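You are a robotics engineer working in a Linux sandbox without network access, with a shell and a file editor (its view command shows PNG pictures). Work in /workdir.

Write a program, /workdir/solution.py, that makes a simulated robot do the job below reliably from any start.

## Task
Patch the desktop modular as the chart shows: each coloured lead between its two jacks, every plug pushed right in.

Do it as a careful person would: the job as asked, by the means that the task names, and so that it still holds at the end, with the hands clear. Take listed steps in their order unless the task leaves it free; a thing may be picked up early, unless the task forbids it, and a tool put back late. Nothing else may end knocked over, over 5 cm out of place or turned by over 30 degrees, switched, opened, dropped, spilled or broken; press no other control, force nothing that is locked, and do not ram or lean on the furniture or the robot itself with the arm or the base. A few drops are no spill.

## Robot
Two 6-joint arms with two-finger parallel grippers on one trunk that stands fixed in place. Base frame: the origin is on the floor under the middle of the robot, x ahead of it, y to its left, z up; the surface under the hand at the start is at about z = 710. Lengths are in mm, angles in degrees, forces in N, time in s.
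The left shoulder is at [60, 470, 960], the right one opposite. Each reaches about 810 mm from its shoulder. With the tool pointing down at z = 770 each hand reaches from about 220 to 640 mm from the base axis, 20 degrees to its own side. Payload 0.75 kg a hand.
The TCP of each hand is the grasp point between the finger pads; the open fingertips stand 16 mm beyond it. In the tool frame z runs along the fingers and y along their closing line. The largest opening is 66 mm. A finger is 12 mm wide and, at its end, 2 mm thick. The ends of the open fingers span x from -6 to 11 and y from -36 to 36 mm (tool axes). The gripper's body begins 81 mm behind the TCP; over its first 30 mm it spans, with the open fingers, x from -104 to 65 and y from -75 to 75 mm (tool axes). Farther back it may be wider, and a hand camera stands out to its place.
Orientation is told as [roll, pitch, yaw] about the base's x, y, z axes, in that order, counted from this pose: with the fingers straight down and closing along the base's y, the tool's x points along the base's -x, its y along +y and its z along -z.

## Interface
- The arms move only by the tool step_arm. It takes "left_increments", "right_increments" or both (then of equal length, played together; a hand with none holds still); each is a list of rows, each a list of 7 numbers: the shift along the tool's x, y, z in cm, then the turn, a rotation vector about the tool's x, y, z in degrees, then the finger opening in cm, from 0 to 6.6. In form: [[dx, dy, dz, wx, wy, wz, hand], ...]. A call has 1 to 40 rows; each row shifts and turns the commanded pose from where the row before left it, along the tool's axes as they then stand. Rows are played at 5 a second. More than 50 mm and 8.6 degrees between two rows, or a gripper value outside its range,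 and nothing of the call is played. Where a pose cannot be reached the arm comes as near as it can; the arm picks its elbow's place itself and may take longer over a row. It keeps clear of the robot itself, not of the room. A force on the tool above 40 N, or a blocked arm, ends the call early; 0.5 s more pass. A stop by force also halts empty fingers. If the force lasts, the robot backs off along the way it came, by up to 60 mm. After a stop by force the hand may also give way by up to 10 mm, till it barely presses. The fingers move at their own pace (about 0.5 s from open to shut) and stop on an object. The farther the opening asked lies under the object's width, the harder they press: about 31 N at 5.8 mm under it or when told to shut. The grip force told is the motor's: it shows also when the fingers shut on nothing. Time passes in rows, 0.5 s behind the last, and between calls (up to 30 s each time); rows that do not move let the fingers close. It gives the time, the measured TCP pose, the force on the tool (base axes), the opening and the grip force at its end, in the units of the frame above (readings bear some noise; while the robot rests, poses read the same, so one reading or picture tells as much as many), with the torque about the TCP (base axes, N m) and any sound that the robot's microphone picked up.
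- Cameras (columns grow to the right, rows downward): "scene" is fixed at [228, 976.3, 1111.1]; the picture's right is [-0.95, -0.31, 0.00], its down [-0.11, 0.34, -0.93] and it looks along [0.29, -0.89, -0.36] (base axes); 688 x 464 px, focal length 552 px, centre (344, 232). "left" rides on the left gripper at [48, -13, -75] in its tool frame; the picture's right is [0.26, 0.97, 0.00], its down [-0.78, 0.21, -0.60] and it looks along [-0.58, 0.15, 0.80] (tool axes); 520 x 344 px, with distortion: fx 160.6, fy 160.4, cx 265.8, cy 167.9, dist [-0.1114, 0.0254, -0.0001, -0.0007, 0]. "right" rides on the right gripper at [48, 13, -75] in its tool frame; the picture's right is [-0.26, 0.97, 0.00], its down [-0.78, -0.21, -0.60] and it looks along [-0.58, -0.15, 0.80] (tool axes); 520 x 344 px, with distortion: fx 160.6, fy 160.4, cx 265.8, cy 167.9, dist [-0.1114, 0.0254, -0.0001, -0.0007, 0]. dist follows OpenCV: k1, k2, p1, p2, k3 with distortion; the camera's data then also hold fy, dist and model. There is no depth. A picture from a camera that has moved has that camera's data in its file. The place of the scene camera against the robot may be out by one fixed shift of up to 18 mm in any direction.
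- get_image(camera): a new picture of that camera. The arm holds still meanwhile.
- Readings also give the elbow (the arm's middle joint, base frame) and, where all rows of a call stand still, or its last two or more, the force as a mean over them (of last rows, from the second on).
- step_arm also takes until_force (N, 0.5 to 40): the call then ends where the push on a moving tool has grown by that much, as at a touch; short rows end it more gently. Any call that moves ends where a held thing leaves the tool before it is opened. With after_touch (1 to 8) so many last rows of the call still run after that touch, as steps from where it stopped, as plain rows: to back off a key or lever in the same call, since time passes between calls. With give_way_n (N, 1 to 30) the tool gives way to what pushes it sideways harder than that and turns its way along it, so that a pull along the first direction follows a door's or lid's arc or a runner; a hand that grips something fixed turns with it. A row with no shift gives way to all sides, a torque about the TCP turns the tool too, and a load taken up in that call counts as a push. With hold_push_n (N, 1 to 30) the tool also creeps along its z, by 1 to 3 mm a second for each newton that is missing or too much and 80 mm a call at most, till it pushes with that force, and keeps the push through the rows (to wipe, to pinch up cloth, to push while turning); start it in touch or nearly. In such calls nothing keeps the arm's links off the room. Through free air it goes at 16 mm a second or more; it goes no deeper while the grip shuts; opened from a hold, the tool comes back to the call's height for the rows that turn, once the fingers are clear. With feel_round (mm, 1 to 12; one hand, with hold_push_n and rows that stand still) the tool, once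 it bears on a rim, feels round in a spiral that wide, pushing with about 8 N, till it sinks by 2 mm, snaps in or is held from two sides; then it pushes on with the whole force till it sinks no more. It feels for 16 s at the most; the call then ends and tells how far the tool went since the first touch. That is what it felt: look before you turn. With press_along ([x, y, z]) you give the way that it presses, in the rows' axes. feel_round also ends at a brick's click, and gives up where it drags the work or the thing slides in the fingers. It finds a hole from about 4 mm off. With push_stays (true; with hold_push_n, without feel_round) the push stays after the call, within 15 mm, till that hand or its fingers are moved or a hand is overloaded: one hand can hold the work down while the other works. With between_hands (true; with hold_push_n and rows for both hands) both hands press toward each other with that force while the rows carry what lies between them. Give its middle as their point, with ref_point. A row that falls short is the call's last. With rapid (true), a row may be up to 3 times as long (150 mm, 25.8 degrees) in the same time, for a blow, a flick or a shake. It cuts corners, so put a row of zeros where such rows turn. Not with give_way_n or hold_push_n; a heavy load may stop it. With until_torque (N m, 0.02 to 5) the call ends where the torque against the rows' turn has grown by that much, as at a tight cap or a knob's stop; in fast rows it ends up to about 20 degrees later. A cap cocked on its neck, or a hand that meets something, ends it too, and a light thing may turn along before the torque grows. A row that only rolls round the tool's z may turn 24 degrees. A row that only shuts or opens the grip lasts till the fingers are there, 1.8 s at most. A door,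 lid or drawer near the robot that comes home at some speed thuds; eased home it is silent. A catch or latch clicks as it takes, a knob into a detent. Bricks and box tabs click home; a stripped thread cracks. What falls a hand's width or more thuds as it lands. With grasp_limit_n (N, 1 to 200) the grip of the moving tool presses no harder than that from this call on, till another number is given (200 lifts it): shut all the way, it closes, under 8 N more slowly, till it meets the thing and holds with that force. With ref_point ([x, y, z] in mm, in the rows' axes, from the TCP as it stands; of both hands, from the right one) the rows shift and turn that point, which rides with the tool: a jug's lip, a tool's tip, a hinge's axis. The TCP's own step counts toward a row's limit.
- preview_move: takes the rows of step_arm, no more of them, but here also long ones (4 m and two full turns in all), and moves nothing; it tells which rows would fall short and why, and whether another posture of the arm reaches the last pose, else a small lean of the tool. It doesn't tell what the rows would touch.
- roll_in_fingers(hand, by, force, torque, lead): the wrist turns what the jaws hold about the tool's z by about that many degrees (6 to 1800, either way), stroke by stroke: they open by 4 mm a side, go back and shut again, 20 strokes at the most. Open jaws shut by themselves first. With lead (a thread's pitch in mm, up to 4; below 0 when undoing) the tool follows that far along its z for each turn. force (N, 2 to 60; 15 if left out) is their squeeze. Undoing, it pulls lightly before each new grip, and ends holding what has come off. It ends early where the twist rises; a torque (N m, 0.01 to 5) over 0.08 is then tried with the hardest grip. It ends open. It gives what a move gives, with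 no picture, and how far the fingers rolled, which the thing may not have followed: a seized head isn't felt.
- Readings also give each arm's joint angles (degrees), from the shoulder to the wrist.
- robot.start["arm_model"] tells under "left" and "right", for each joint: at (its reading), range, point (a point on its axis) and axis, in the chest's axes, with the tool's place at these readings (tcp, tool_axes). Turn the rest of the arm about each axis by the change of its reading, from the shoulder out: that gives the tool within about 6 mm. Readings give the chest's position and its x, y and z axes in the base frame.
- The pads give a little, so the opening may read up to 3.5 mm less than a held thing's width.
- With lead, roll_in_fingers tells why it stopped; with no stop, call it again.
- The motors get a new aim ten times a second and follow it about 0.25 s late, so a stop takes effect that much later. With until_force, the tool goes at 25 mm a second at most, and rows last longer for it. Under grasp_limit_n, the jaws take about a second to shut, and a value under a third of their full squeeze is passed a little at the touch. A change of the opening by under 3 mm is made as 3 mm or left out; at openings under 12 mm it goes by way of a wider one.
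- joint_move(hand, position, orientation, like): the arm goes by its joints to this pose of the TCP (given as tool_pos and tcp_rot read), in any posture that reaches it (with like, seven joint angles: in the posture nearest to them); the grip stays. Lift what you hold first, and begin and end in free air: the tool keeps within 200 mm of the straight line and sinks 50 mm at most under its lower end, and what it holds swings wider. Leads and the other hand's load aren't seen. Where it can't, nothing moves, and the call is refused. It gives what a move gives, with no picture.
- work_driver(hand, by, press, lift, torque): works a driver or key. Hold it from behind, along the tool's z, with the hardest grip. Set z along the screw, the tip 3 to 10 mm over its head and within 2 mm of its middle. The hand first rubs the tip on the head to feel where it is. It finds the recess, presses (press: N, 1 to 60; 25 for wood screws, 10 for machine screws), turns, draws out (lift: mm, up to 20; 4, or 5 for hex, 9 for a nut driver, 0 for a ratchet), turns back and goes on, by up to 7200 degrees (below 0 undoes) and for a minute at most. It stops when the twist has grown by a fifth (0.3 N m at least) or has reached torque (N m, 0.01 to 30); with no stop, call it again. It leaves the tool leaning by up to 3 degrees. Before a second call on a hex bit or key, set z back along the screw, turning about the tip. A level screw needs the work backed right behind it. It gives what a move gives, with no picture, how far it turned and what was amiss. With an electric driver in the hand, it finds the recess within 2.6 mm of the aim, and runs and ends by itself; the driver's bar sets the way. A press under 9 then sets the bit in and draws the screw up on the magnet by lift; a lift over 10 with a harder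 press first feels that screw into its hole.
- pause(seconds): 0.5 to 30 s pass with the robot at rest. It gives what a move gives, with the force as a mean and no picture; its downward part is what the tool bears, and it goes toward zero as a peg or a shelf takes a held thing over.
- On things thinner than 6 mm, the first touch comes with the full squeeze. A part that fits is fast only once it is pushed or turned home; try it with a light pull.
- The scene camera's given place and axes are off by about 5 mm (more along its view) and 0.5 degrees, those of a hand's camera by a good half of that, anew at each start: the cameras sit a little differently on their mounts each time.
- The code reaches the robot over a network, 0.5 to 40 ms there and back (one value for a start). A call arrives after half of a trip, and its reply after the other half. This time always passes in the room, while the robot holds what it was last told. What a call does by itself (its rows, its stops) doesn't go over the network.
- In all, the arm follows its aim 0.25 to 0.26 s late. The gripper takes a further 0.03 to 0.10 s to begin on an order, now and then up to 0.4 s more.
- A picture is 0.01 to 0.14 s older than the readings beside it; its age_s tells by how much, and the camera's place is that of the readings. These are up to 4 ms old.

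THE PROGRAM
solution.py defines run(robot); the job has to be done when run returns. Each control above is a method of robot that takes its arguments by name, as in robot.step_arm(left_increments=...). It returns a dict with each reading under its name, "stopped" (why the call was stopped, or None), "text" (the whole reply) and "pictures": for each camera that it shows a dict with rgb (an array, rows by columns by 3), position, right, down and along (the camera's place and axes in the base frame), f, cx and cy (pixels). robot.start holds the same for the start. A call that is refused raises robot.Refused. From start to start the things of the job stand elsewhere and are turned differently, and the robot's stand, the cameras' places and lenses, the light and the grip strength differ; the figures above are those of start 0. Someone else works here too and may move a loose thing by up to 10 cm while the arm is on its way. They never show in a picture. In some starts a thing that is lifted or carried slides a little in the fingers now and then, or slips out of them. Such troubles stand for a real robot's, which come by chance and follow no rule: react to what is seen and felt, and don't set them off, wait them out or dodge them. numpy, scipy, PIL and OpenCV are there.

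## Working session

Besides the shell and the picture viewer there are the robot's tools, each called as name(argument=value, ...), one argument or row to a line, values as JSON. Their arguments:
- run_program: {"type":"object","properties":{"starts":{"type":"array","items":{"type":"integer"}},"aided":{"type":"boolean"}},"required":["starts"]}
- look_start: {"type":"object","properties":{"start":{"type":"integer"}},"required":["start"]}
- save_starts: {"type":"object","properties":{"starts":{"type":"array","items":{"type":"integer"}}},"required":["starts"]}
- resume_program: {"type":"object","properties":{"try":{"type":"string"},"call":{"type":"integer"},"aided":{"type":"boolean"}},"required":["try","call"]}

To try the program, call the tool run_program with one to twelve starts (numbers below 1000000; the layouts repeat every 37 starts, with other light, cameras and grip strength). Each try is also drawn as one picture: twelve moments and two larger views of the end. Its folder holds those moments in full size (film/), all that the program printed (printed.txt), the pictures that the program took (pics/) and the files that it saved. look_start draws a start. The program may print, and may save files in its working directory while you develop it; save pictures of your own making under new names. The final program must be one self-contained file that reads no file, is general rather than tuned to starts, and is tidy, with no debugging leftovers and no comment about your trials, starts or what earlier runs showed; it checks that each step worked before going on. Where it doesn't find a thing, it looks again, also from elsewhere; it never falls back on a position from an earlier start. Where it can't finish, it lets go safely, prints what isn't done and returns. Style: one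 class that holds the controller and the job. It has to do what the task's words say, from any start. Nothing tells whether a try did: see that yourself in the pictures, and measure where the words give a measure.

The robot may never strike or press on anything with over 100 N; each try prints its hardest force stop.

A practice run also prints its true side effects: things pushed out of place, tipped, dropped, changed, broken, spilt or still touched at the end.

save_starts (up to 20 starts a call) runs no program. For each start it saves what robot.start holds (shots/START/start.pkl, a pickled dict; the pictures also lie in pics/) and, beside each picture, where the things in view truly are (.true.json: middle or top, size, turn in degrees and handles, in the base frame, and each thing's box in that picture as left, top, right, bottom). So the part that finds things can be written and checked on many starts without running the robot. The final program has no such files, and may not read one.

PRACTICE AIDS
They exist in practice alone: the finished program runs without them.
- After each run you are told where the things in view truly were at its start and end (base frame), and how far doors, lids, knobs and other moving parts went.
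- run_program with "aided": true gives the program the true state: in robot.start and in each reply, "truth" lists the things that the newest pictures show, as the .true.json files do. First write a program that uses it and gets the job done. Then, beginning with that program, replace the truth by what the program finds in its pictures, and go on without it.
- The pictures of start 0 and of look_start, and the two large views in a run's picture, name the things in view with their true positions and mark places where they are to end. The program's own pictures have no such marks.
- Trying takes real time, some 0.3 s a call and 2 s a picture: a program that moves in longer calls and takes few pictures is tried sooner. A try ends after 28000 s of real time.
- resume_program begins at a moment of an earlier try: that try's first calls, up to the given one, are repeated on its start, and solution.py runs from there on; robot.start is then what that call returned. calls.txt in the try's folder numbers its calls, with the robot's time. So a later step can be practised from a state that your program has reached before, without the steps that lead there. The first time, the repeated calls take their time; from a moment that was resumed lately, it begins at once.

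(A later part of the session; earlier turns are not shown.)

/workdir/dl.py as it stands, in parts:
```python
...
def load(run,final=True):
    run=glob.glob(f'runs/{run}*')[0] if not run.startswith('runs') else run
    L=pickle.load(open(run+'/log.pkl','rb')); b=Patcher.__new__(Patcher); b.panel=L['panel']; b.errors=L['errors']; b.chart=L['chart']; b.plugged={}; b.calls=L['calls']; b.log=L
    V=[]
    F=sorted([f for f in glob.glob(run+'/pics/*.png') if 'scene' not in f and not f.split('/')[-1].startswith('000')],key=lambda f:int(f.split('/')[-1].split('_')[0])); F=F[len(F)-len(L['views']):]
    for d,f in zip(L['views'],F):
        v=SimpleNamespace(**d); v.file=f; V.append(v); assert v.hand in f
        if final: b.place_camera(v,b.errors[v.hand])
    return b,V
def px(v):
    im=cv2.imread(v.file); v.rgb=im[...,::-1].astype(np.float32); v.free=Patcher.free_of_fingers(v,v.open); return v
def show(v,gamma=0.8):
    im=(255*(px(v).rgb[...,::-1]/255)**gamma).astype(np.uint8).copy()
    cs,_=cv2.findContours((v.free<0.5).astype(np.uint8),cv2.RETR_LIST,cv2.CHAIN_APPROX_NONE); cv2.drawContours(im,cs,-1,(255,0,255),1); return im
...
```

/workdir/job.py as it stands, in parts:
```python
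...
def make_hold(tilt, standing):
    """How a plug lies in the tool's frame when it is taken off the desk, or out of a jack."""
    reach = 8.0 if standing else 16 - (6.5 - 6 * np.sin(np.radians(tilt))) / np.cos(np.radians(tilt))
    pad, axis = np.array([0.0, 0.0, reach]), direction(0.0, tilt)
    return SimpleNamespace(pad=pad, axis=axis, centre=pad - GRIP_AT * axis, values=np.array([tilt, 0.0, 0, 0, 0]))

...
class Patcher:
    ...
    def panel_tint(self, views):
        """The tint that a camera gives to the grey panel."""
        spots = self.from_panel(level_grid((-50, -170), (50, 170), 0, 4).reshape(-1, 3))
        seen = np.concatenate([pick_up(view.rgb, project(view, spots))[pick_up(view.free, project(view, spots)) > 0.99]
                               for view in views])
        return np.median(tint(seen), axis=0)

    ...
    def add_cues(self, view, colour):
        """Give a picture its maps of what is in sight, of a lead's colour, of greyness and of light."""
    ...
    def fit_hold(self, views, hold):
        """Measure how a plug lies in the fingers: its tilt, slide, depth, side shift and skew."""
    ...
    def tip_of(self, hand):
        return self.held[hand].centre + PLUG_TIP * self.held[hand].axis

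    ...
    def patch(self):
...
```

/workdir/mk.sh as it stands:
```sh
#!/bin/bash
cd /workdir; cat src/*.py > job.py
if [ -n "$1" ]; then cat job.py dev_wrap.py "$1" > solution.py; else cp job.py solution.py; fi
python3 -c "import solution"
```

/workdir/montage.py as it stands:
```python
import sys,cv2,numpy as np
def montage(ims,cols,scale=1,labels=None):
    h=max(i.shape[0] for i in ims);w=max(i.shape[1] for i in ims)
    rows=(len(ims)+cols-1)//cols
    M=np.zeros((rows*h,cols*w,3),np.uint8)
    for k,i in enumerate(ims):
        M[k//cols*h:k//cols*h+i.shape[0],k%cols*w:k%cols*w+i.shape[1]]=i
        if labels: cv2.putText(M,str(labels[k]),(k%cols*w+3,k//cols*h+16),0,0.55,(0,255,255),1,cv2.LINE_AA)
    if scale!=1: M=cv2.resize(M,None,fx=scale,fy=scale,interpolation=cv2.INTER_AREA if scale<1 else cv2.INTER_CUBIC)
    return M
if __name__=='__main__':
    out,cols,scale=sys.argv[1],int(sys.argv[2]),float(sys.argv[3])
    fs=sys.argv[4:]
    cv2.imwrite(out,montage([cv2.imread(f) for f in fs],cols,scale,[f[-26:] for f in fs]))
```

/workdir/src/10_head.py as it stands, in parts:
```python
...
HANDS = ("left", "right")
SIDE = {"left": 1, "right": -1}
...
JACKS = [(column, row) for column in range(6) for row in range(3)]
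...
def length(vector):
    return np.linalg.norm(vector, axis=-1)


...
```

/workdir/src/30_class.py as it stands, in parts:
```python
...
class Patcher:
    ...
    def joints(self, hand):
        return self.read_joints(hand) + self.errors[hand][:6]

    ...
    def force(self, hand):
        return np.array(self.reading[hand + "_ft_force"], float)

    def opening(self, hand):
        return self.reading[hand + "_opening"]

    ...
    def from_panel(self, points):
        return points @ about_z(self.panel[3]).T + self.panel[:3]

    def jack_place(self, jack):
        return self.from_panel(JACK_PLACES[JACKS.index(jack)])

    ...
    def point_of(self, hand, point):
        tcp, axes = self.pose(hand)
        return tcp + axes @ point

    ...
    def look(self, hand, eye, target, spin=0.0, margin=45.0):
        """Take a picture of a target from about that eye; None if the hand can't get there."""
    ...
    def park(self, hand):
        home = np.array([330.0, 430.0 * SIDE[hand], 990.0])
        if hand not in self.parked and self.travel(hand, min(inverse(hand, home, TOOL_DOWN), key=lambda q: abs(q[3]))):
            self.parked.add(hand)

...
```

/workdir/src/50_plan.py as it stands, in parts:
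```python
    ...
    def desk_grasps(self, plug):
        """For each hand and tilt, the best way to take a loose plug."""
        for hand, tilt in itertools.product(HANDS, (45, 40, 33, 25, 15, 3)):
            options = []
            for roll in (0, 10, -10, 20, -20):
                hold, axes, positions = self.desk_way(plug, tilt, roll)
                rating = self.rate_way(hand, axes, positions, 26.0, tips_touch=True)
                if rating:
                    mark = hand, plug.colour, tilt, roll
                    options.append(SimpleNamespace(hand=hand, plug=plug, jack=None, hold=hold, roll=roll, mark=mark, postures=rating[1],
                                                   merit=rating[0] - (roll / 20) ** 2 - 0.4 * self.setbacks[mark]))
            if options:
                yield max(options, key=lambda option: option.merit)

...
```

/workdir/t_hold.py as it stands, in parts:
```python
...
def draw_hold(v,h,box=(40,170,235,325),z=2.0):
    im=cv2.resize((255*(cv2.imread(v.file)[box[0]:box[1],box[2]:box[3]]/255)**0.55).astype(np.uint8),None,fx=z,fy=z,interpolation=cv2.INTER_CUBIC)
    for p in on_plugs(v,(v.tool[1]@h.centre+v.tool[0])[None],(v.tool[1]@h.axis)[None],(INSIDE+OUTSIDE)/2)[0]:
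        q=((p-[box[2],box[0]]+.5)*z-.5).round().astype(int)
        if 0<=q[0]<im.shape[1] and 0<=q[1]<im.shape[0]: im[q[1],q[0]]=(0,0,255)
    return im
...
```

```bash
cd /workdir && python3 - <<'E'
s=open('src/50_plan.py').read()
s=s.replace("merit=rating[0] - (roll / 20) ** 2 - 0.4 * self.setbacks[mark]))","merit=rating[0] - (roll / 20) ** 2 - (45 - tilt) / 70 - 0.4 * self.setbacks[mark]))")
open('src/50_plan.py','w').write(s)
E
cat > dev_wrap.py <<'E'


# ---------------- dev wrapper
import pickle, time, traceback, copy
np.set_printoptions(suppress=True, linewidth=250, precision=1)
LOG = []
class Spy:
    def __init__(s, robot): s.r = robot; s.n = 0; s.start = robot.start; s.Refused = robot.Refused; s.truth = None; s.calls = []
    def __getattr__(s, name):
        def f(**kw):
            try: out = getattr(s.r, name)(**kw)
            except s.Refused as e: LOG.append(f'{s.n}    REFUSED {name} {np.array(kw.get("position", 0))} {np.array(kw.get("like", 0))} {str(e)[:60]}'); raise
            s.n += 1
            if name == 'get_image': s.truth = out.get('truth')
            else:
                s.calls.append((s.n, name, {k: v for k, v in out.items() if k not in ('pictures', 'truth', 'text')}))
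                if out['stopped'] or 'out of reach' in out['text']: LOG.append(f'{s.n}    STOP {name} {str(out["stopped"] or "out of reach")[:90]}')
                if out.get('heard'): LOG.append(f'{s.n}    heard {out["heard"]}')
            return out
        return f
def brief(x):
    if isinstance(x, (float, np.floating)): return f'{x:.2f}'
    if isinstance(x, np.ndarray): return str(x) if x.ndim < 2 else 'R'
    if isinstance(x, SimpleNamespace):
        if hasattr(x, 'rgb'): return f'view{x.n}'
        if hasattr(x, 'hold'): return f'grasp({x.hand} tilt {x.hold.values[0]:.0f} {x.jack or (x.roll, brief(x.plug))} m {x.merit:.1f})'
        if hasattr(x, 'edges'): return f'hold({x.values} paint {x.paint:.2f} edges {x.edges:.2f})'
        if hasattr(x, 'parts'): return f'plug({x.centre.round()} yaw {x.values[3]:.0f} pitch {x.values[4]:.0f} s {x.score:.2f})'
        return 'ns'
    if isinstance(x, (list, tuple)) and not all(isinstance(y, int) for y in x): return '(' + ', '.join(map(brief, x)) + ')'
    return str(x)
class Dev(Patcher):
    def __init__(s, robot):
        s.views = []; s.tag = ''; s.states = {}
        super().__init__(Spy(robot))
    def picture(s, hand):
        v = super().picture(hand); v.n = s.robot.n; v.truth = s.robot.truth; v.tag = s.tag; v.open = s.opening(hand); v.hold = s.held[hand]; s.views.append(v); return v
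    def plan_move(s, colour):
        s.states[s.robot.n] = copy.deepcopy({k: v for k, v in vars(s).items() if k not in ('robot', 'views', 'states', 'ring_views', 'reading')})
        LOG.append(f'{s.robot.n} ==== {colour}'); s.dump(False)
        return super().plan_move(colour)
    def dump(s, full=True):
        open('log.txt', 'w').write('\n'.join(LOG) + '\n')
        if not full: return
        V = [{k: x for k, x in vars(v).items() if k in ('hand','joints','read_tool','focal','centre','distortion','mount','position','axes','tool','n','truth','tag','open','jacks','pixels','colour','hold')} for v in s.views]
        pickle.dump(dict(views=V, panel=s.panel, errors=s.errors, chart=s.chart, white=s.white, calls=s.robot.calls, states=s.states), open('log.pkl', 'wb'))
def trace(name, only_false=False, show=lambda s, a: ''):
    inner = getattr(Dev, name, None)
    if inner is None: return
    def f(s, *a, **k):
        old = s.tag
        if not only_false: s.tag = name
        r = inner(s, *a, **k); s.tag = old
        if not (only_false and r): LOG.append(f'{s.robot.n}  {name} {show(s, a)} -> {brief(r)}')
        return r
    setattr(Dev, name, f)
def tr(s, a):
    c = s.views[-1].colour if s.views and hasattr(s.views[-1], 'colour') else '?'
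    return str([(t['centre'], t.get('tilt')) for t in s.robot.truth if t['name'] == c + ' patch plug']).replace('.0', '') if s.robot.truth else ''
for n in ('take_loose', 'take_standing', 'grip_standing', 'put_down', 'read_chart', 'survey_jacks', 'sweep', 'relocate'): trace(n)
for n in ('find_plugs', 'measure_standing'): trace(n, show=tr)
trace('plan_move'); trace('enter_jack', show=lambda s, a: f'{a[1]} q {s.joints(a[0]).round()}')
trace('calibrate', show=lambda s, a: f'{s.panel} {s.errors[a[0]]} {len(s.ring_views)}')
trace('check_hold', show=lambda s, a: f'{brief(s.held[a[0]])} open {s.opening(a[0])} {tr(s, a)}')
trace('sink', show=lambda s, a: f'miss {a[2] - s.point_of(a[0], a[1])} F {s.force(a[0])}')
trace('ring_offset', show=lambda s, a: f'{len(a[0].jacks)}')
trace('push_in', show=lambda s, a: f'tip {s.point_of(a[0], s.tip_of(a[0])) - s.jack_place(a[1])} load {s.force(a[0]) - a[3]}')
trace('close_on_barrel', True, lambda s, a: s.opening(a[0]))
trace('travel', True, lambda s, a: f'{a[0]} {s.joints(a[0]).round()} to {a[1].round()}')
trace('guide', True, lambda s, a: f'miss {a[2] - s.point_of(a[0], a[1])} F {s.force(a[0])} q {s.joints(a[0]).round()}')
def finale(b):
    if b.robot.truth is None: return
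    T = {}
    try:
        for h in HANDS:
            b.tag = 'end'; v = b.look(h, b.from_panel(np.array([-120, 90*SIDE[h], 280])), b.from_panel(np.array([0, 40*SIDE[h], 0])))
            for t in (v.truth if v else []):
                if t['name'].endswith('plug'): T[t['name'], round(t['centre'][0]/15), round(t['centre'][1]/15)] = t
            b.park(h)
        ok = set()
        for t in T.values():
            j = min(JACKS, key=lambda j: length(b.jack_place(j) - t['centre'])); c = t['name'].split()[0]
            if j in b.wiring.get(c, []) and t['centre'][2] <= 755 and t['tilt'] < 6: ok.add(j)
            else: LOG.append(f'BAD {c} {j} {t["centre"]} {t["tilt"]}')
        print('TRUE OK', len(ok), 'of 12')
    except Exception: LOG.append(traceback.format_exc())
E
cat > dev_all.py <<'E'
def run(robot):
    b = Dev(robot); t0 = time.time()
    try: b.patch()
    except Exception: LOG.append(traceback.format_exc()); print(traceback.format_exc()[-300:])
    print('seated', len(b.seated), 'moves', len(b.states), 'setbacks', sum(b.setbacks.values()), 'real', round(time.time() - t0)); finale(b); b.dump()
E
./mk.sh dev_all.py
```

```text
(no output)
```

run_program(
  starts=[0],
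  aided=true,
)

```text
start 0: the program ran to its end; ended at 1170 s after 1221 calls; force stops 2, the hardest at 40 N; side effects: none; picture: runs/016_start0/film.png
truly, at the start (base frame, mm): blue patch lead middle [465.0, 554.0, 713.0]; blue patch plug middle [608.0, 513.0, 717.0], turned -114.0 degrees; blue patch plug middle [591.0, 476.0, 717.0], turned -114.0 degrees; orange patch lead middle [545.0, 336.0, 713.0]; orange patch plug middle [674.0, 366.0, 717.0], turned -63.0 degrees; orange patch plug middle [692.0, 330.0, 717.0], turned -63.0 degrees; yellow patch lead middle [448.0, 278.0, 713.0]; yellow patch plug middle [580.0, 308.0, 717.0], turned -66.0 degrees; yellow patch plug middle [597.0, 272.0, 717.0], turned -65.0 degrees; purple patch lead middle [427.0, -234.0, 713.0]; purple patch plug middle [567.0, -187.0, 717.0], turned -79.0 degrees; purple patch plug middle [575.0, -226.0, 717.0], turned -79.0 degrees; green patch lead middle [550.0, -201.0, 715.0]; green patch plug middle [690.0, -226.0, 717.0], turned -101.0 degrees; red patch lead middle [461.0, -348.0, 713.0]; red patch plug middle [604.0, -385.0, 717.0], turned -112.0 degrees
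truly, at the end (base frame, mm): blue patch lead middle [465.0, 554.0, 713.0]; blue patch plug middle [608.0, 513.0, 717.0], turned -114.0 degrees; blue patch plug middle [591.0, 476.0, 717.0], turned -114.0 degrees; orange patch lead middle [545.0, 336.0, 713.0]; orange patch plug middle [674.0, 366.0, 717.0], turned -63.0 degrees; orange patch plug middle [692.0, 330.0, 717.0], turned -64.0 degrees; yellow patch lead middle [348.0, 166.0, 770.0]; yellow patch plug middle [402.0, 214.0, 754.0], turned -21.0 degrees; yellow patch plug middle [441.0, 150.0, 754.0], turned 0.0 degrees; purple patch lead middle [363.0, -82.0, 779.0]; purple patch plug middle [348.0, -32.0, 754.0], turned -153.0 degrees; purple patch plug middle [387.0, -96.0, 754.0], turned 106.0 degrees; green patch lead middle [364.0, -90.0, 757.0]; green patch plug middle [233.0, -74.0, 713.0], turned 156.0 degrees; green patch plug middle [502.0, -175.0, 726.0], turned 24.0 degrees; red patch lead middle [461.0, -348.0, 713.0]
try: b.patch()
         ~~~~~~~^^
  File "solution.py", line 1357, in patch
    self.patch_lead(colour)
    ~~~~~~~~~~~~~~~^^^^^^^^
  File "solution.py", line 1350, in patch_lead
    raise GiveUp(f"the {colour} lead could not be plugged in")
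<run_path>.GiveUp: the green lead could not be plugged in

seated 4 moves 14 setbacks 9 real 2184
TRUE OK 4 of 12
```

```bash
cd /workdir && cut -c1-230 runs/016_start0/log.txt | head -90
```

```text
57  calibrate [399.9  63.6 745.1  -2. ] [ 0.  -0.   0.  -1.8 -0.6  1.7 -1.  -0.1  1.5 -0.1 -0.1 -0.1] 9 -> None
118  calibrate [392.4  57.2 744.5  -2.9] [ 1.2  0.3 -0.1 -3.3  0.6  1.2  4.3  1.8 -4.5 -0.3  0.1  0.1] 18 -> None
135  read_chart  -> {'yellow': [(0, 1), (1, 0)], 'green': [(0, 2), (4, 0)], 'red': [(1, 2), (3, 0)], 'blue': [(2, 2), (3, 1)], 'orange': [(3, 2), (5, 0)], 'purple': [(4, 2), (5, 1)]}
135 ==== yellow
146  find_plugs [([580, 308, 717], 91), ([597, 272, 717], 90)] -> (plug([596. 270. 718.] yaw 22 pitch 0 s 1.69), plug([579. 305. 718.] yaw 24 pitch 0 s 1.59))
146  plan_move  -> (grasp(left tilt 25 (0, 'plug([596. 270. 718.] yaw 22 pitch 0 s 1.69)') m 1.1), (0, 1), plug([579. 305. 718.] yaw 24 pitch 0 s 1.59))
164  sink miss [-0.3  1.6  3. ] F [-17.1   5.5  17.9] -> (3.02, [ 1.5 -1.4  4. ])
169  check_hold hold([22.1  1.   0.9 -0.   0.9] paint 0.94 edges 0.66) open 12.4 [([580, 308, 717], 91), ([593, 277, 765], 89)] -> True
169  take_loose  -> True
171    REFUSED joint_move [484.5 251.9 864. ] [ 26.6  15.9   0.  122.7 -27.3  -3.3 -51.1] it found no way there; nothing moved
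172    REFUSED joint_move [482.  252.9 899.5] [ 26.6  10.5   0.  124.3 -27.1  -3.1 -51.6] it found no way there; nothing moved
173    REFUSED joint_move [481.2 253.7 899.4] [ 26.6  10.3   0.  124.5 -27.2  -3.  -51.7] it found no way there; nothing moved
173  travel left [ 29.  20. 105. -29.  25. -86.] to [ 26.  17. 145. -29. -52.  10.] -> False
173  enter_jack (0, 1) q [ 29.  20. 105. -29.  25. -86.] -> None
173    REFUSED joint_move [479.6 254.5 877.4] [ 26.6  13.2   0.  124.1 -27.2  -3.  -51.7] it found no way there; nothing moved
174    REFUSED joint_move [479.6 254.5 899.4] [ 26.6  10.1   0.  124.8 -27.2  -3.  -51.7] it found no way there; nothing moved
175    REFUSED joint_move [477.5 255.7 899.4] [ 26.6   9.7   0.  125.3 -27.3  -3.  -51.5] it found no way there; nothing moved
175  travel left [ 29.  19. 107. -30.  25. -85.] to [ 26.  17. 145. -29. -52.  10.] -> False
175  enter_jack (0, 1) q [ 29.  19. 107. -30.  25. -85.] -> None
178  put_down  -> None
178 ==== yellow
190  find_plugs [([576, 305, 717], 91), ([562, 289, 734], 72)] -> (plug([561. 286. 735.] yaw 56 pitch -14 s 1.45))
190  plan_move  -> (grasp(left tilt 33 (0, 'plug([561. 286. 735.] yaw 56 pitch -14 s 1.45)') m 1.4), (1, 0), plug([561. 286. 735.] yaw 56 pitch -14 s 1.45))
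207  sink miss [-1.7  0.4  9.3] F [-4.6  2.5  3.7] -> (9.31, [-2.9  1.6  3.8])
214  check_hold hold([28.9 -0.6 -1.1  0.7 -2. ] paint 0.88 edges 0.73) open 11.9 [([573, 303, 717], 91), ([555, 294, 782], 74)] -> True
214  take_loose  -> True
226  check_hold hold([29.8  0.6 -0.1  2.1 -0.8] paint 0.47 edges 0.78) open 11.9 [([572, 300, 717], 90), ([434, 149, 809], 6)] -> True
226  ring_offset 1 -> ([-0.7 -0.7  0. ], False)
235  sink miss [-0.2  1.7  3. ] F [-4.7  5.8 11.4] -> (3.01, [-3.3  5.9  3.5])
245  check_hold hold([30.3  9.5 -0.1  2.3 -1.3] paint 0.53 edges 0.70) open 11.9 [([572, 299, 717], 90), ([433, 149, 810], 5)] -> True
245  ring_offset 1 -> ([-0.8 -0.6  0. ], False)
254  sink miss [ 1.5 -4.3 10.6] F [-2.5  5.5  4.9] -> (10.60, [-0.8  0.2  3.8])
254  enter_jack (1, 0) q [ 59.  36. 113.  81. -49. -38.] -> (R, [-0.8  0.2  3.8])
289  push_in tip [ 42.9   7.7 -41.4] load [11.2  0.2 20.9] -> False
293 ==== yellow
305  find_plugs [([571, 298, 717], 90), ([467, 171, 751], 87)] -> (plug([570. 295. 718.] yaw 29 pitch 0 s 1.46))
305  plan_move  -> (grasp(left tilt 15 (0, 'plug([570. 295. 718.] yaw 29 pitch 0 s 1.46)') m 1.0), (0, 1), (1, 0))
323  sink miss [ 0.8 -0.7  2.7] F [-13.4   5.4  19.3] -> (2.66, [-3.1  1.1  3.9])
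329  check_hold hold([10.1  0.4  1.   0.  -0.2] paint 0.98 edges 0.70) open 11.9 [([565, 301, 767], 89), ([468, 171, 751], 87)] -> True
329  take_loose  -> True
339  check_hold hold([ 9.3  1.1  1.   0.2 -1.1] paint 0.58 edges 0.84) open 11.9 [([400, 214, 808], 5), ([466, 172, 751], 90)] -> True
339  ring_offset 4 -> ([-0.1  2.   0. ], False)
349  sink miss [-1.4 -0.1  2.7] F [-9.   5.9 20.6] -> (2.73, [0.3 0.2 2.2])
359  check_hold hold([ 9.6  1.   0.7 -0.1 -0.8] paint 0.59 edges 0.89) open 11.9 [([402, 213, 809], 6), ([466, 172, 751], 90)] -> True
359  ring_offset 4 -> ([-0.1  1.6  0. ], False)
368  sink miss [-0.8  0.1  1.1] F [-9.3  5.2 18.9] -> (1.12, [-5.6  0.   5. ])
381  sink miss [1.4 1.9 9.6] F [-6.7  0.5 12.4] -> (9.61, [-2.5 -0.1  1.9])
381  enter_jack (0, 1) q [   8.   48.  116.   95.   79. -165.] -> (R, [-2.5 -0.1  1.9])
395    heard snap
396  push_in tip [  0.2  -0.8 -31.9] load [-3.6 -0.1 18.4] -> True
400 ==== yellow
400  plan_move  -> (grasp(left tilt 36 (1, 0) m 1.6), (1, 0), (0, 1))
411  ring_offset 4 -> ([-0.7 -0.1  0. ], True)
411  measure_standing [([402, 214, 754], 1), ([465, 172, 751], 88)] -> (-2.00, 0.44)
411  ring_offset 4 -> ([-0.7 -0.1  0. ], True)
416  close_on_barrel 25.9 -> False
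420  grip_standing  -> False
420 ==== yellow
420  plan_move  -> (grasp(left tilt 36 (1, 0) m 1.5), (1, 0), (0, 1))
427  ring_offset 4 -> ([-0.7 -0.5  0. ], True)
427  measure_standing [([402, 214, 754], 0), ([465, 172, 751], 88)] -> (-2.50, 0.27)
427  ring_offset 4 -> ([-0.7 -0.5  0. ], True)
431  close_on_barrel 25.9 -> False
435  grip_standing  -> False
435 ==== yellow
435  plan_move  -> (grasp(left tilt 36 (1, 0) m 1.5), (1, 0), (0, 1))
443  ring_offset 5 -> ([-0.5  0.2  0. ], True)
443  measure_standing [([402, 214, 754], 0), ([465, 172, 751], 89)] -> (-3.50, 0.39)
443  ring_offset 5 -> ([-0.5  0.2  0. ], True)
449  close_on_barrel 25.9 -> False
453  grip_standing  -> False
453 ==== yellow
453  plan_move  -> (grasp(left tilt 54 (1, 0) m 1.5), (1, 0), (0, 1))
462  ring_offset 3 -> ([ 0.2 -1.   0. ], True)
462  measure_standing [([402, 214, 754], 1), ([436, 178, 751], 89)] -> (-1.50, 0.09)
463  grip_standing  -> False
463 ==== yellow
499  find_plugs [([402, 214, 754], 1), ([436, 178, 751], 89)] -> (plug([435. 176. 752.] yaw 78 pitch 0 s 1.61))
499  plan_move  -> (grasp(left tilt 33 (0, 'plug([435. 176. 752.] yaw 78 pitch 0 s 1.61)') m 0.8), (1, 0), (0, 1))
523  sink miss [ 0.  -0.5  3.6] F [-11.8  11.7  15.7] -> (3.58, [-0.9  1.4  3. ])
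528  check_hold hold([31.5 -0.1 -0.2  0.1  0.4] paint 1.00 edges 0.74) open 11.9 [([402, 214, 754], 0), ([433, 182, 801], 90)] -> True
528  take_loose  -> True
538  check_hold hold([30.4  0.5  0.7  0.  -0.3] paint 0.59 edges 0.79) open 11.9 [([402, 214, 754], 0), ([441, 151, 808], 2)] -> True
538  ring_offset 8 -> ([0.7 0.4 0. ], True)
550  sink miss [ 0.4  1.1 10.5] F [-9.   4.1  7.7] -> (10.54, [-2.5  1.1  1.8])
550  enter_jack (1, 0) q [  19.   52.   80.   61.   78. -131.] -> (R, [-2.5  1.1  1.8])
568    heard snap
569  push_in tip [ -0.4  -2.8 -31.9] load [-4.7  2.5 21. ] -> True
573 ==== purple
639  find_plugs [([567, -187, 717], 90), ([575, -226, 717], 90)] -> (plug([ 572. -228.  717.] yaw 12 pitch -1 s 1.48))
```

View /workdir/runs/016_start0/film.png

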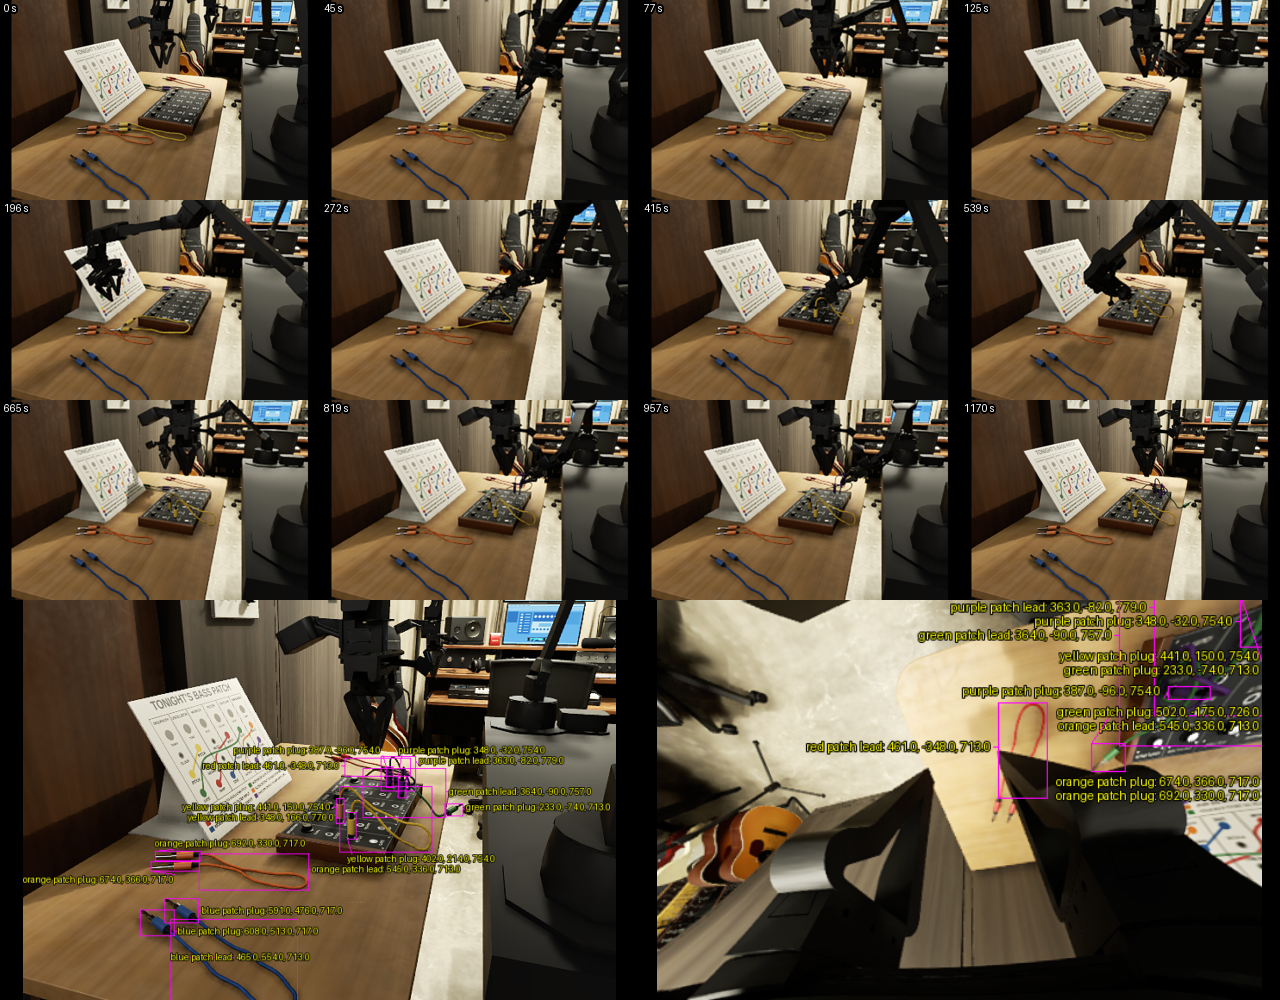

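```bash
cd /workdir
cut -c1-200 runs/016_start0/log.txt | sed -n '91,200p' | grep -v "ring_offset\|take_loose" | sed 's/it found no way there; nothing moved//'
```

```text
639  plan_move  -> (grasp(right tilt 45 (0, 'plug([ 572. -228.  717.] yaw 12 pitch -1 s 1.48)') m 1.1), (5, 1), plug([ 572. -228.  717.] yaw 12 pitch -1 s 1.48))
661  sink miss [-0.4 -0.6  5. ] F [-26.4 -11.9  26.1] -> (5.02, [ 0.1 -0.2  3.8])
662    STOP step_arm stopped in row 1 (right hand): the force on the tool passed its limit at 40 N (the reading
663  close_on_barrel 25.4 -> False
665 ==== purple
678  find_plugs [([567, -187, 717], 90), ([575, -226, 717], 90)] -> (plug([ 564. -188.  718.] yaw 12 pitch 0 s 1.83), plug([ 572. -227.  718.] yaw 12 pitch 0 s 1.75))
678  plan_move  -> (grasp(right tilt 40 (0, 'plug([ 572. -227.  718.] yaw 12 pitch 0 s 1.75)') m 1.0), (5, 1), plug([ 564. -188.  718.] yaw 12 pitch 0 s 1.83))
695  sink miss [-0.7 -1.9  4.5] F [-13.5  -5.7  16.6] -> (4.48, [-6.2 -3.7  6.3])
700  check_hold hold([37.4  0.2 -0.6  0.2 -0.3] paint 0.96 edges 0.55) open 11.9 [([567, -186, 717], 90), ([570, -225, 770], 88)] -> True
710  check_hold hold([34.1  0.5  0.5  0.1  0.9] paint 0.74 edges 0.77) open 11.9 [([575, -179, 717], 88), ([383, -97, 809], 5)] -> True
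723  sink miss [-4.7 -0.5 11.1] F [-3.6 -7.4 13.3] -> (11.05, [-1.1 -2.7  2.2])
723  enter_jack (5, 1) q [ 68.  39. 107.  95. -51. -44.] -> (R, [-1.1 -2.7  2.2])
737    heard snap
738  push_in tip [  9.4   0.3 -35.8] load [ 1.  -0.8 14.1] -> True
742 ==== purple
758  find_plugs [([574, -181, 717], 90), ([387, -96, 754], 1)] -> (plug([ 571. -182.  718.] yaw 7 pitch 0 s 1.75))
758  plan_move  -> (grasp(right tilt 45 (10, 'plug([ 571. -182.  718.] yaw 7 pitch 0 s 1.75)') m 0.7), (4, 2), (5, 1))
777  sink miss [-1.   0.4  2.1] F [-14.3  -7.2  18.6] -> (2.07, [-6.8 -3.2  6.7])
782  check_hold hold([43.9 -0.4  0.4 -0.6 -0.5] paint 0.93 edges 0.55) open 11.9 [([572, -186, 767], 89), ([387, -96, 754], 1)] -> True
796  check_hold hold([38.6 -0.8  0.8  0.2 -0.5] paint 0.49 edges 0.71) open 11.9 [([347, -30, 808], 2), ([387, -96, 754], 1)] -> True
808  sink miss [-1.3 -2.1  0.5] F [ -5.7 -12.1  13.3] -> (0.46, [-2.  -6.2  2.1])
818  check_hold hold([38.8 -1.3  0.5 -0.1 -0.4] paint 0.61 edges 0.72) open 11.9 [([349, -33, 806], 7), ([387, -96, 754], 1)] -> True
827  sink miss [-2.3 -1.8  0.3] F [ -6.7 -12.5  13.9] -> (0.28, [-2.8 -6.7  4.1])
844  sink miss [1.3 0.5 0.2] F [ -6.9 -12.4  16.6] -> (0.23, [1.  0.6 2.9])
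860  sink miss [0.8 0.7 1.1] F [ -7.5 -12.9  18. ] -> (1.08, [0.1 3.1 3. ])
870  check_hold hold([37.9 -1.7  0.2  0.2 -1. ] paint 0.57 edges 0.76) open 11.9 [([348, -31, 807], 6), ([387, -96, 754], 1)] -> True
883  sink miss [-0.3 -1.6  0.6] F [ -8.4 -15.4  16.7] -> (0.59, [-1.6 -3.9  4. ])
899  sink miss [-0.7 -0.7  0. ] F [ -8.  -14.3  18.4] -> (0.03, [-1.3 -2.5  3.8])
915  sink miss [-1.2 -0.9 -0.2] F [ -6.4 -12.5  17.3] -> (-0.16, [0.6 2.8 3.2])
926  check_hold hold([36.2 -1.7 -0.4  0.4 -0.9] paint 0.61 edges 0.77) open 11.9 [([347, -32, 807], 6), ([387, -96, 754], 0)] -> True
939  sink miss [-1.2 -0.5  0.1] F [ -5.5 -12.9  15. ] -> (0.08, [0.  1.  3.3])
954  sink miss [-1.5 -2.5  0.3] F [ -6.2 -12.8  16.5] -> (0.34, [1.  0.5 3.3])
968  sink miss [ 0.6 -1.7  0.3] F [ -5.3 -12.4  14.7] -> (0.31, [-0.7 -4.5  3.8])
983  sink miss [-0.   1.3  2. ] F [ -7.5 -13.3  19.9] -> (2.03, [0.9 1.6 3.6])
994  check_hold hold([38.  -1.3  0.3 -0.2  0.6] paint 0.59 edges 0.75) open 11.9 [([349, -33, 805], 7), ([387, -96, 754], 0)] -> True
1007  sink miss [-2.1 -0.   8. ] F [-3.  -7.3 14.5] -> (7.98, [-0.5  0.9  3.2])
1007  enter_jack (4, 2) q [ 75.  42.  94. -70.  55. 124.] -> (R, [-0.5  0.9  3.2])
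1028    heard snap
1029  push_in tip [  0.8  -0.3 -31.6] load [ 1.8 -1.5 23.2] -> True
1033 ==== green
1060  find_plugs [([552, -145, 716], 90), ([517, -174, 718], 83)] -> (plug([ 549. -146.  718.] yaw 11 pitch 0 s 1.57), plug([ 514. -174.  718.] yaw 347 pitch 0 s 1.51))
1060  plan_move  -> (grasp(right tilt 3 (10, 'plug([ 549. -146.  718.] yaw 11 pitch 0 s 1.57)') m -0.2), (5, 2), plug([ 514. -174.  718.] yaw 347 pitch 0 s 1.51))
1077  sink miss [-3.5 -1.3 -4.6] F [-1.  -1.1  4.2] -> (-4.65, [-11.7  -6.5   4.2])
1084  check_hold hold([ 1.4 -2.6  2.1 -0.6  1.6] paint 0.86 edges 0.61) open 11.9 [([544, -150, 761], 89), ([512, -191, 723], 75)] -> True
1098  check_hold hold([-3.5  0.4  0.7  0.3  3.8] paint 0.71 edges 0.67) open 11.9 [([345, -89, 810], 3), ([508, -178, 722], 75)] -> True
1113  sink miss [-3.2 -1.9  5.5] F [-3.4 -3.8 15. ] -> (5.49, [-3.  -1.6  7.6])
1113  enter_jack (5, 2) q [ 40.  55. 125. -30. -95.  -4.] -> (R, [-3.  -1.6  7.6])
1134    STOP step_arm stopped in row 2 (right hand): the force on the tool passed its limit at 40 N (the reading
1134  push_in tip [  7.8  12.3 -14.6] load [ 3.2  1.8 -4.6] -> False
1138 ==== green
1155  find_plugs [([510, -180, 722], 77)] -> (plug([ 507. -181.  721.] yaw 333 pitch -16 s 1.33))
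1155  plan_move  -> (grasp(right tilt 15 (20, 'plug([ 507. -181.  721.] yaw 333 pitch -16 s 1.33)') m -0.5), (5, 0), (5, 2))
1175  sink miss [ 0.6 -0.1  7. ] F [-5.6 -4.1 11.4] -> (6.97, [-8.4 -4.8  4.5])
1181  check_hold hold([-2.5  0.4 -0.4 -0.1 -1.7] paint 0.79 edges 0.54) open 11.9 [([503, -187, 771], 79)] -> True
1181  enter_jack (5, 0) q [  30.   38.   91.   17.   38. -131.] -> None
1181  enter_jack (5, 0) q [  30.   38.   91.   17.   38. -131.] -> None
1184  put_down  -> None
1184 ==== green
1193  find_plugs [([502, -175, 726], 70)] -> (plug([ 499. -175.  725.] yaw 330 pitch -24 s 1.36))
1193  plan_move  -> None
Traceback (most recent call last):
  File "solution.py", line 1452, in run
    try: b.patch()
         ~~~~~~~^^
  File "solution.py", line 1357, in patch
    self.patch_lead(colour)
    ~~~~~~~~~~~~~~~^^^^^^^^
  File "solution.py", line 1350, in patch_lead
    raise GiveUp(f"the {colour} lead could not be plugged in")
<run_path>.GiveUp: the green lead could not be plugged in

BAD blue (0, 0) [608.0, 513.0, 717.0] 90
BAD blue (0, 0) [591.0, 476.0, 717.0] 90
BAD orange (0, 0) [674.0, 366.0, 717.0] 90
BAD orange (0, 0) [692.0, 330.0, 717.0] 90
BAD green (5, 2) [233.0, -74.0, 713.0] 91
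BAD green (5, 0) [502.0, -175.0, 726.0] 70
```

```bash
cd /workdir && sed -i "s/b.calls=L\['calls'\]; b.log=L/b.calls=L['calls']; b.log=L; b.white=L.get('white',{}); b.standing={}; b.seated=set()/" dl.py && python3 - <<'E'
from t_hold import *
b,V=load('runs/016_start0'); N={v.n:v for v in V}; ns=sorted(N)
ims=[]
for n in (214,226,245,329,339,700,710,782,796,818):
    v=N[n]; nxt=[u for u in V if u.n>n and u.hold is not None]; h=nxt[0].hold
    if n in (226,245,339,710,796,818): ims.append(draw_hold(V[V.index(v)-1],h,(20,170,230,310) if v.hand=='left' else (20,170,215,295),2.2))
    ims.append(draw_hold(v,h,(20,170,230,310) if v.hand=='left' else (20,170,215,295),2.2))
cv2.imwrite('v/a.png',np.vstack([np.hstack(ims[:8]),np.hstack(ims[8:16])]))
E
```

```text
Traceback (most recent call last):
  File "<stdin>", line 6, in <module>
ValueError: The truth value of an array with more than one element is ambiguous. Use a.any() or a.all()
```

View /workdir/v/a.png

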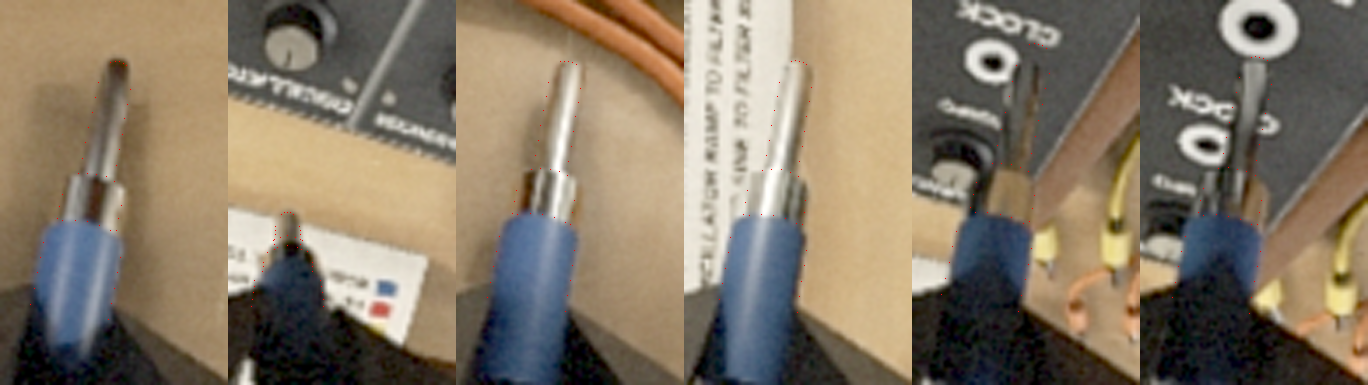

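```bash
cd /workdir && sed -i 's/        if 0<=q\[0\]<im.shape\[1\] and 0<=q\[1\]<im.shape\[0\]: im\[q\[1\],q\[0\]\]=(0,0,255)/        cv2.circle(im,(int(q[0]),int(q[1])),1,(0,0,255),-1)/' t_hold.py && python3 - <<'E'
from t_hold import *
b,V=load('runs/016_start0'); I={v.n:i for i,v in enumerate(V)}
ims=[]
for n in (214,226,245,329,339,700,710,782,796,818):
    v=V[I[n]]; h=[u for u in V if u.n>n and u.hold is not None][0].hold; box=(20,170,235,315) if v.hand=='left' else (20,170,215,295)
    if n in (226,245,339,710,796,818): ims.append(draw_hold(V[I[n]-1],h,box,2.2))
    ims.append(draw_hold(v,h,box,2.2))
cv2.imwrite('v/a.png',np.vstack([np.hstack(ims[:8]),np.hstack(ims[8:16])]))
E
```

```text
(no output)
```

View /workdir/v/a.png

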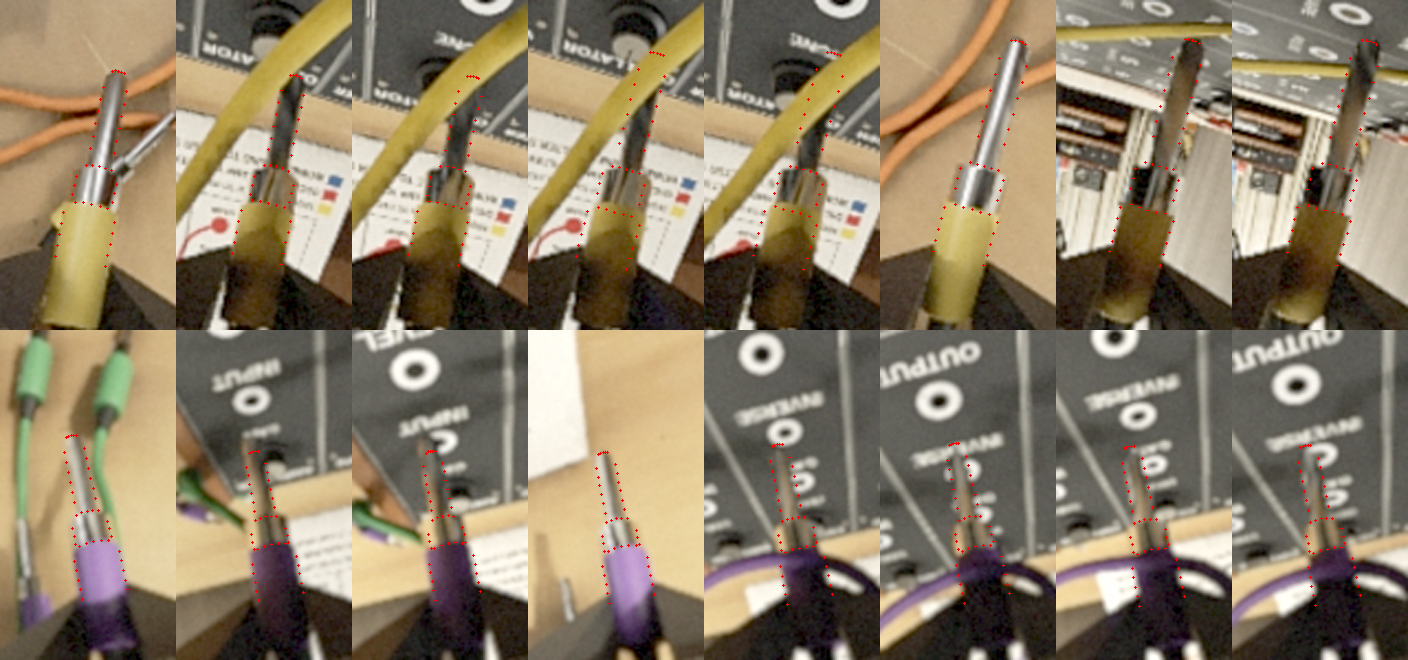

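```bash
cd /workdir && cat > t_dim.py <<'E'
from dl import *
import job
S=[]
for run,ns,col in (('runs/016_start0',{169:25,214:33,329:15,528:33,700:40,782:45,1084:3},None),('runs/015_start0',{62:45,65:45,149:45,152:45},'blue')):
    b,V=load(run)
    if not b.white: b.white={h:b.panel_tint([px(v) for v in V if v.hand==h and v.tag=='cal']) for h in ['left']}
    for v in V:
        if v.n in ns:
            c=col or v.colour; px(v); b.add_cues(v,c); t=min([t for t in v.truth if t['name']==c+' patch plug'],key=lambda t:length(v.tool[0]-t['centre']))
            level=np.degrees(np.arcsin(-v.tool[1][2,2]*0+v.tool[1][2,0]))   # tilt of a level plug in the tool frame
            S.append((b,v,ns[v.n],level,t['tilt']))
def outline(front,collar,tip,r0=7.,r1=5.5,r2=3.2):
    pairs=[]
    for along,radius,weight in ((np.linspace(-12,0,5),r0,.25),((5,7.5,10),r1,.1),(np.linspace(18,35,6),r2,.25)):
        pairs+=[((s,side*(radius-.6),0),(s,side*(radius+.6),0),weight/2/len(along)) for s in along for side in (-1,1)]
    for s,radius,weight in ((front,r0,.2),(collar,r1,.05),(tip,2.6,.15)):
        pairs+=[((s-.8,x*radius,radius*np.sqrt(1-x*x)),(s+.8,x*radius,radius*np.sqrt(1-x*x)),weight/5) for x in np.linspace(-.6,.6,5)]
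    job.INSIDE,job.OUTSIDE,job.EDGE_WEIGHTS=[np.array(c,float) for c in zip(*pairs)]
print('level',np.array([s[3] for s in S]),'\ntrue tilt',[s[4] for s in S])
for d in ((2,12,38.5),(2,12,39.5),(2,12,40.5),(1,11,39.5),(2,11,39.5),(2,13,39.5),(2,12,39.5,7,5.2),(2,12,39.5,7,5.8),(2,12,39.5,6.7),(2,12,39.5,7.3),(2,12,39.5,7,5.5,3.0)):
    outline(*d); H=[b.fit_hold([v],make_hold(a,False)) for b,v,a,l,t in S]
    print(d,np.round([h.values[0]-s[3] for h,s in zip(H,S)],1),'edges %.3f'%np.mean([h.edges for h in H]),'mean',np.mean([h.values[1:] for h in H],0))
E
python3 t_dim.py
```

```text
level [24.33 19.48 14.26 34.63 39.26 43.26  1.35 45.18 44.3  45.41 44.88] 
true tilt [89, 74, 89, 90, 88, 89, 89, 90, 89, 87, 86]
(2, 12, 38.5) [-2.2  9.4 -4.2 -3.1 -1.9  0.7  0.  -1.8 -1.2 -0.5  0.6] edges 0.682 mean [-0.38  0.48  0.23 -0.25]
(2, 12, 39.5) [-0.5 11.2 -2.8 -1.7 -0.8  1.8  1.3 -0.7  0.2  0.8 -3.1] edges 0.686 mean [-0.46  0.64  0.24 -0.26]
(2, 12, 40.5) [ 1.  12.4  0.4 -0.6  0.1  2.9  7.8  0.1  1.2  2.  -1.9] edges 0.688 mean [-0.52  0.44  0.26 -0.27]
(1, 11, 39.5) [ 0.8 12.5 -0.4 -0.7  0.2  2.4  4.  -0.2  0.2 -0.3 -1.9] edges 0.684 mean [ 0.17  0.38  0.05 -0.02]
(2, 11, 39.5) [-0.2 11.5 -2.5 -1.5 -0.8  1.9  1.5 -0.7 -0.1  0.8 -2.9] edges 0.685 mean [-0.37  0.55  0.21 -0.2 ]
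(2, 13, 39.5) [-0.6 10.9 -2.9 -1.8 -0.7  2.   1.7 -0.9  0.1  0.8 -2.6] edges 0.666 mean [-0.46  0.66  0.14  0.01]
(2, 12, 39.5, 7, 5.2) [-0.3 11.2 -2.8 -1.6 -0.7  2.   1.2 -0.7  0.1  0.8 -3.2] edges 0.692 mean [-0.47  0.54  0.3  -0.33]
(2, 12, 39.5, 7, 5.8) [-0.5 11.2 -3.1 -1.7 -0.6  1.8  1.  -0.9 -0.   0.9 -3.3] edges 0.684 mean [-0.47  0.65  0.16 -0.16]
(2, 12, 39.5, 6.7) [-0.5 11.3 -3.  -1.5 -0.6  2.   2.7 -0.5  0.3  1.  -2.8] edges 0.679 mean [-0.45  0.39  0.3  -0.37]
(2, 12, 39.5, 7.3) [-0.7 11.  -2.8 -1.7 -1.   1.7  1.4 -0.9 -0.2  0.5 -3.3] edges 0.684 mean [-0.44  0.84  0.24 -0.31]
(2, 12, 39.5, 7, 5.5, 3.0) [-0.5 11.2 -2.7 -1.7 -0.7  1.9  0.4 -0.9  0.1  0.8 -3.1] edges 0.698 mean [-0.47  0.61  0.31 -0.25]
```

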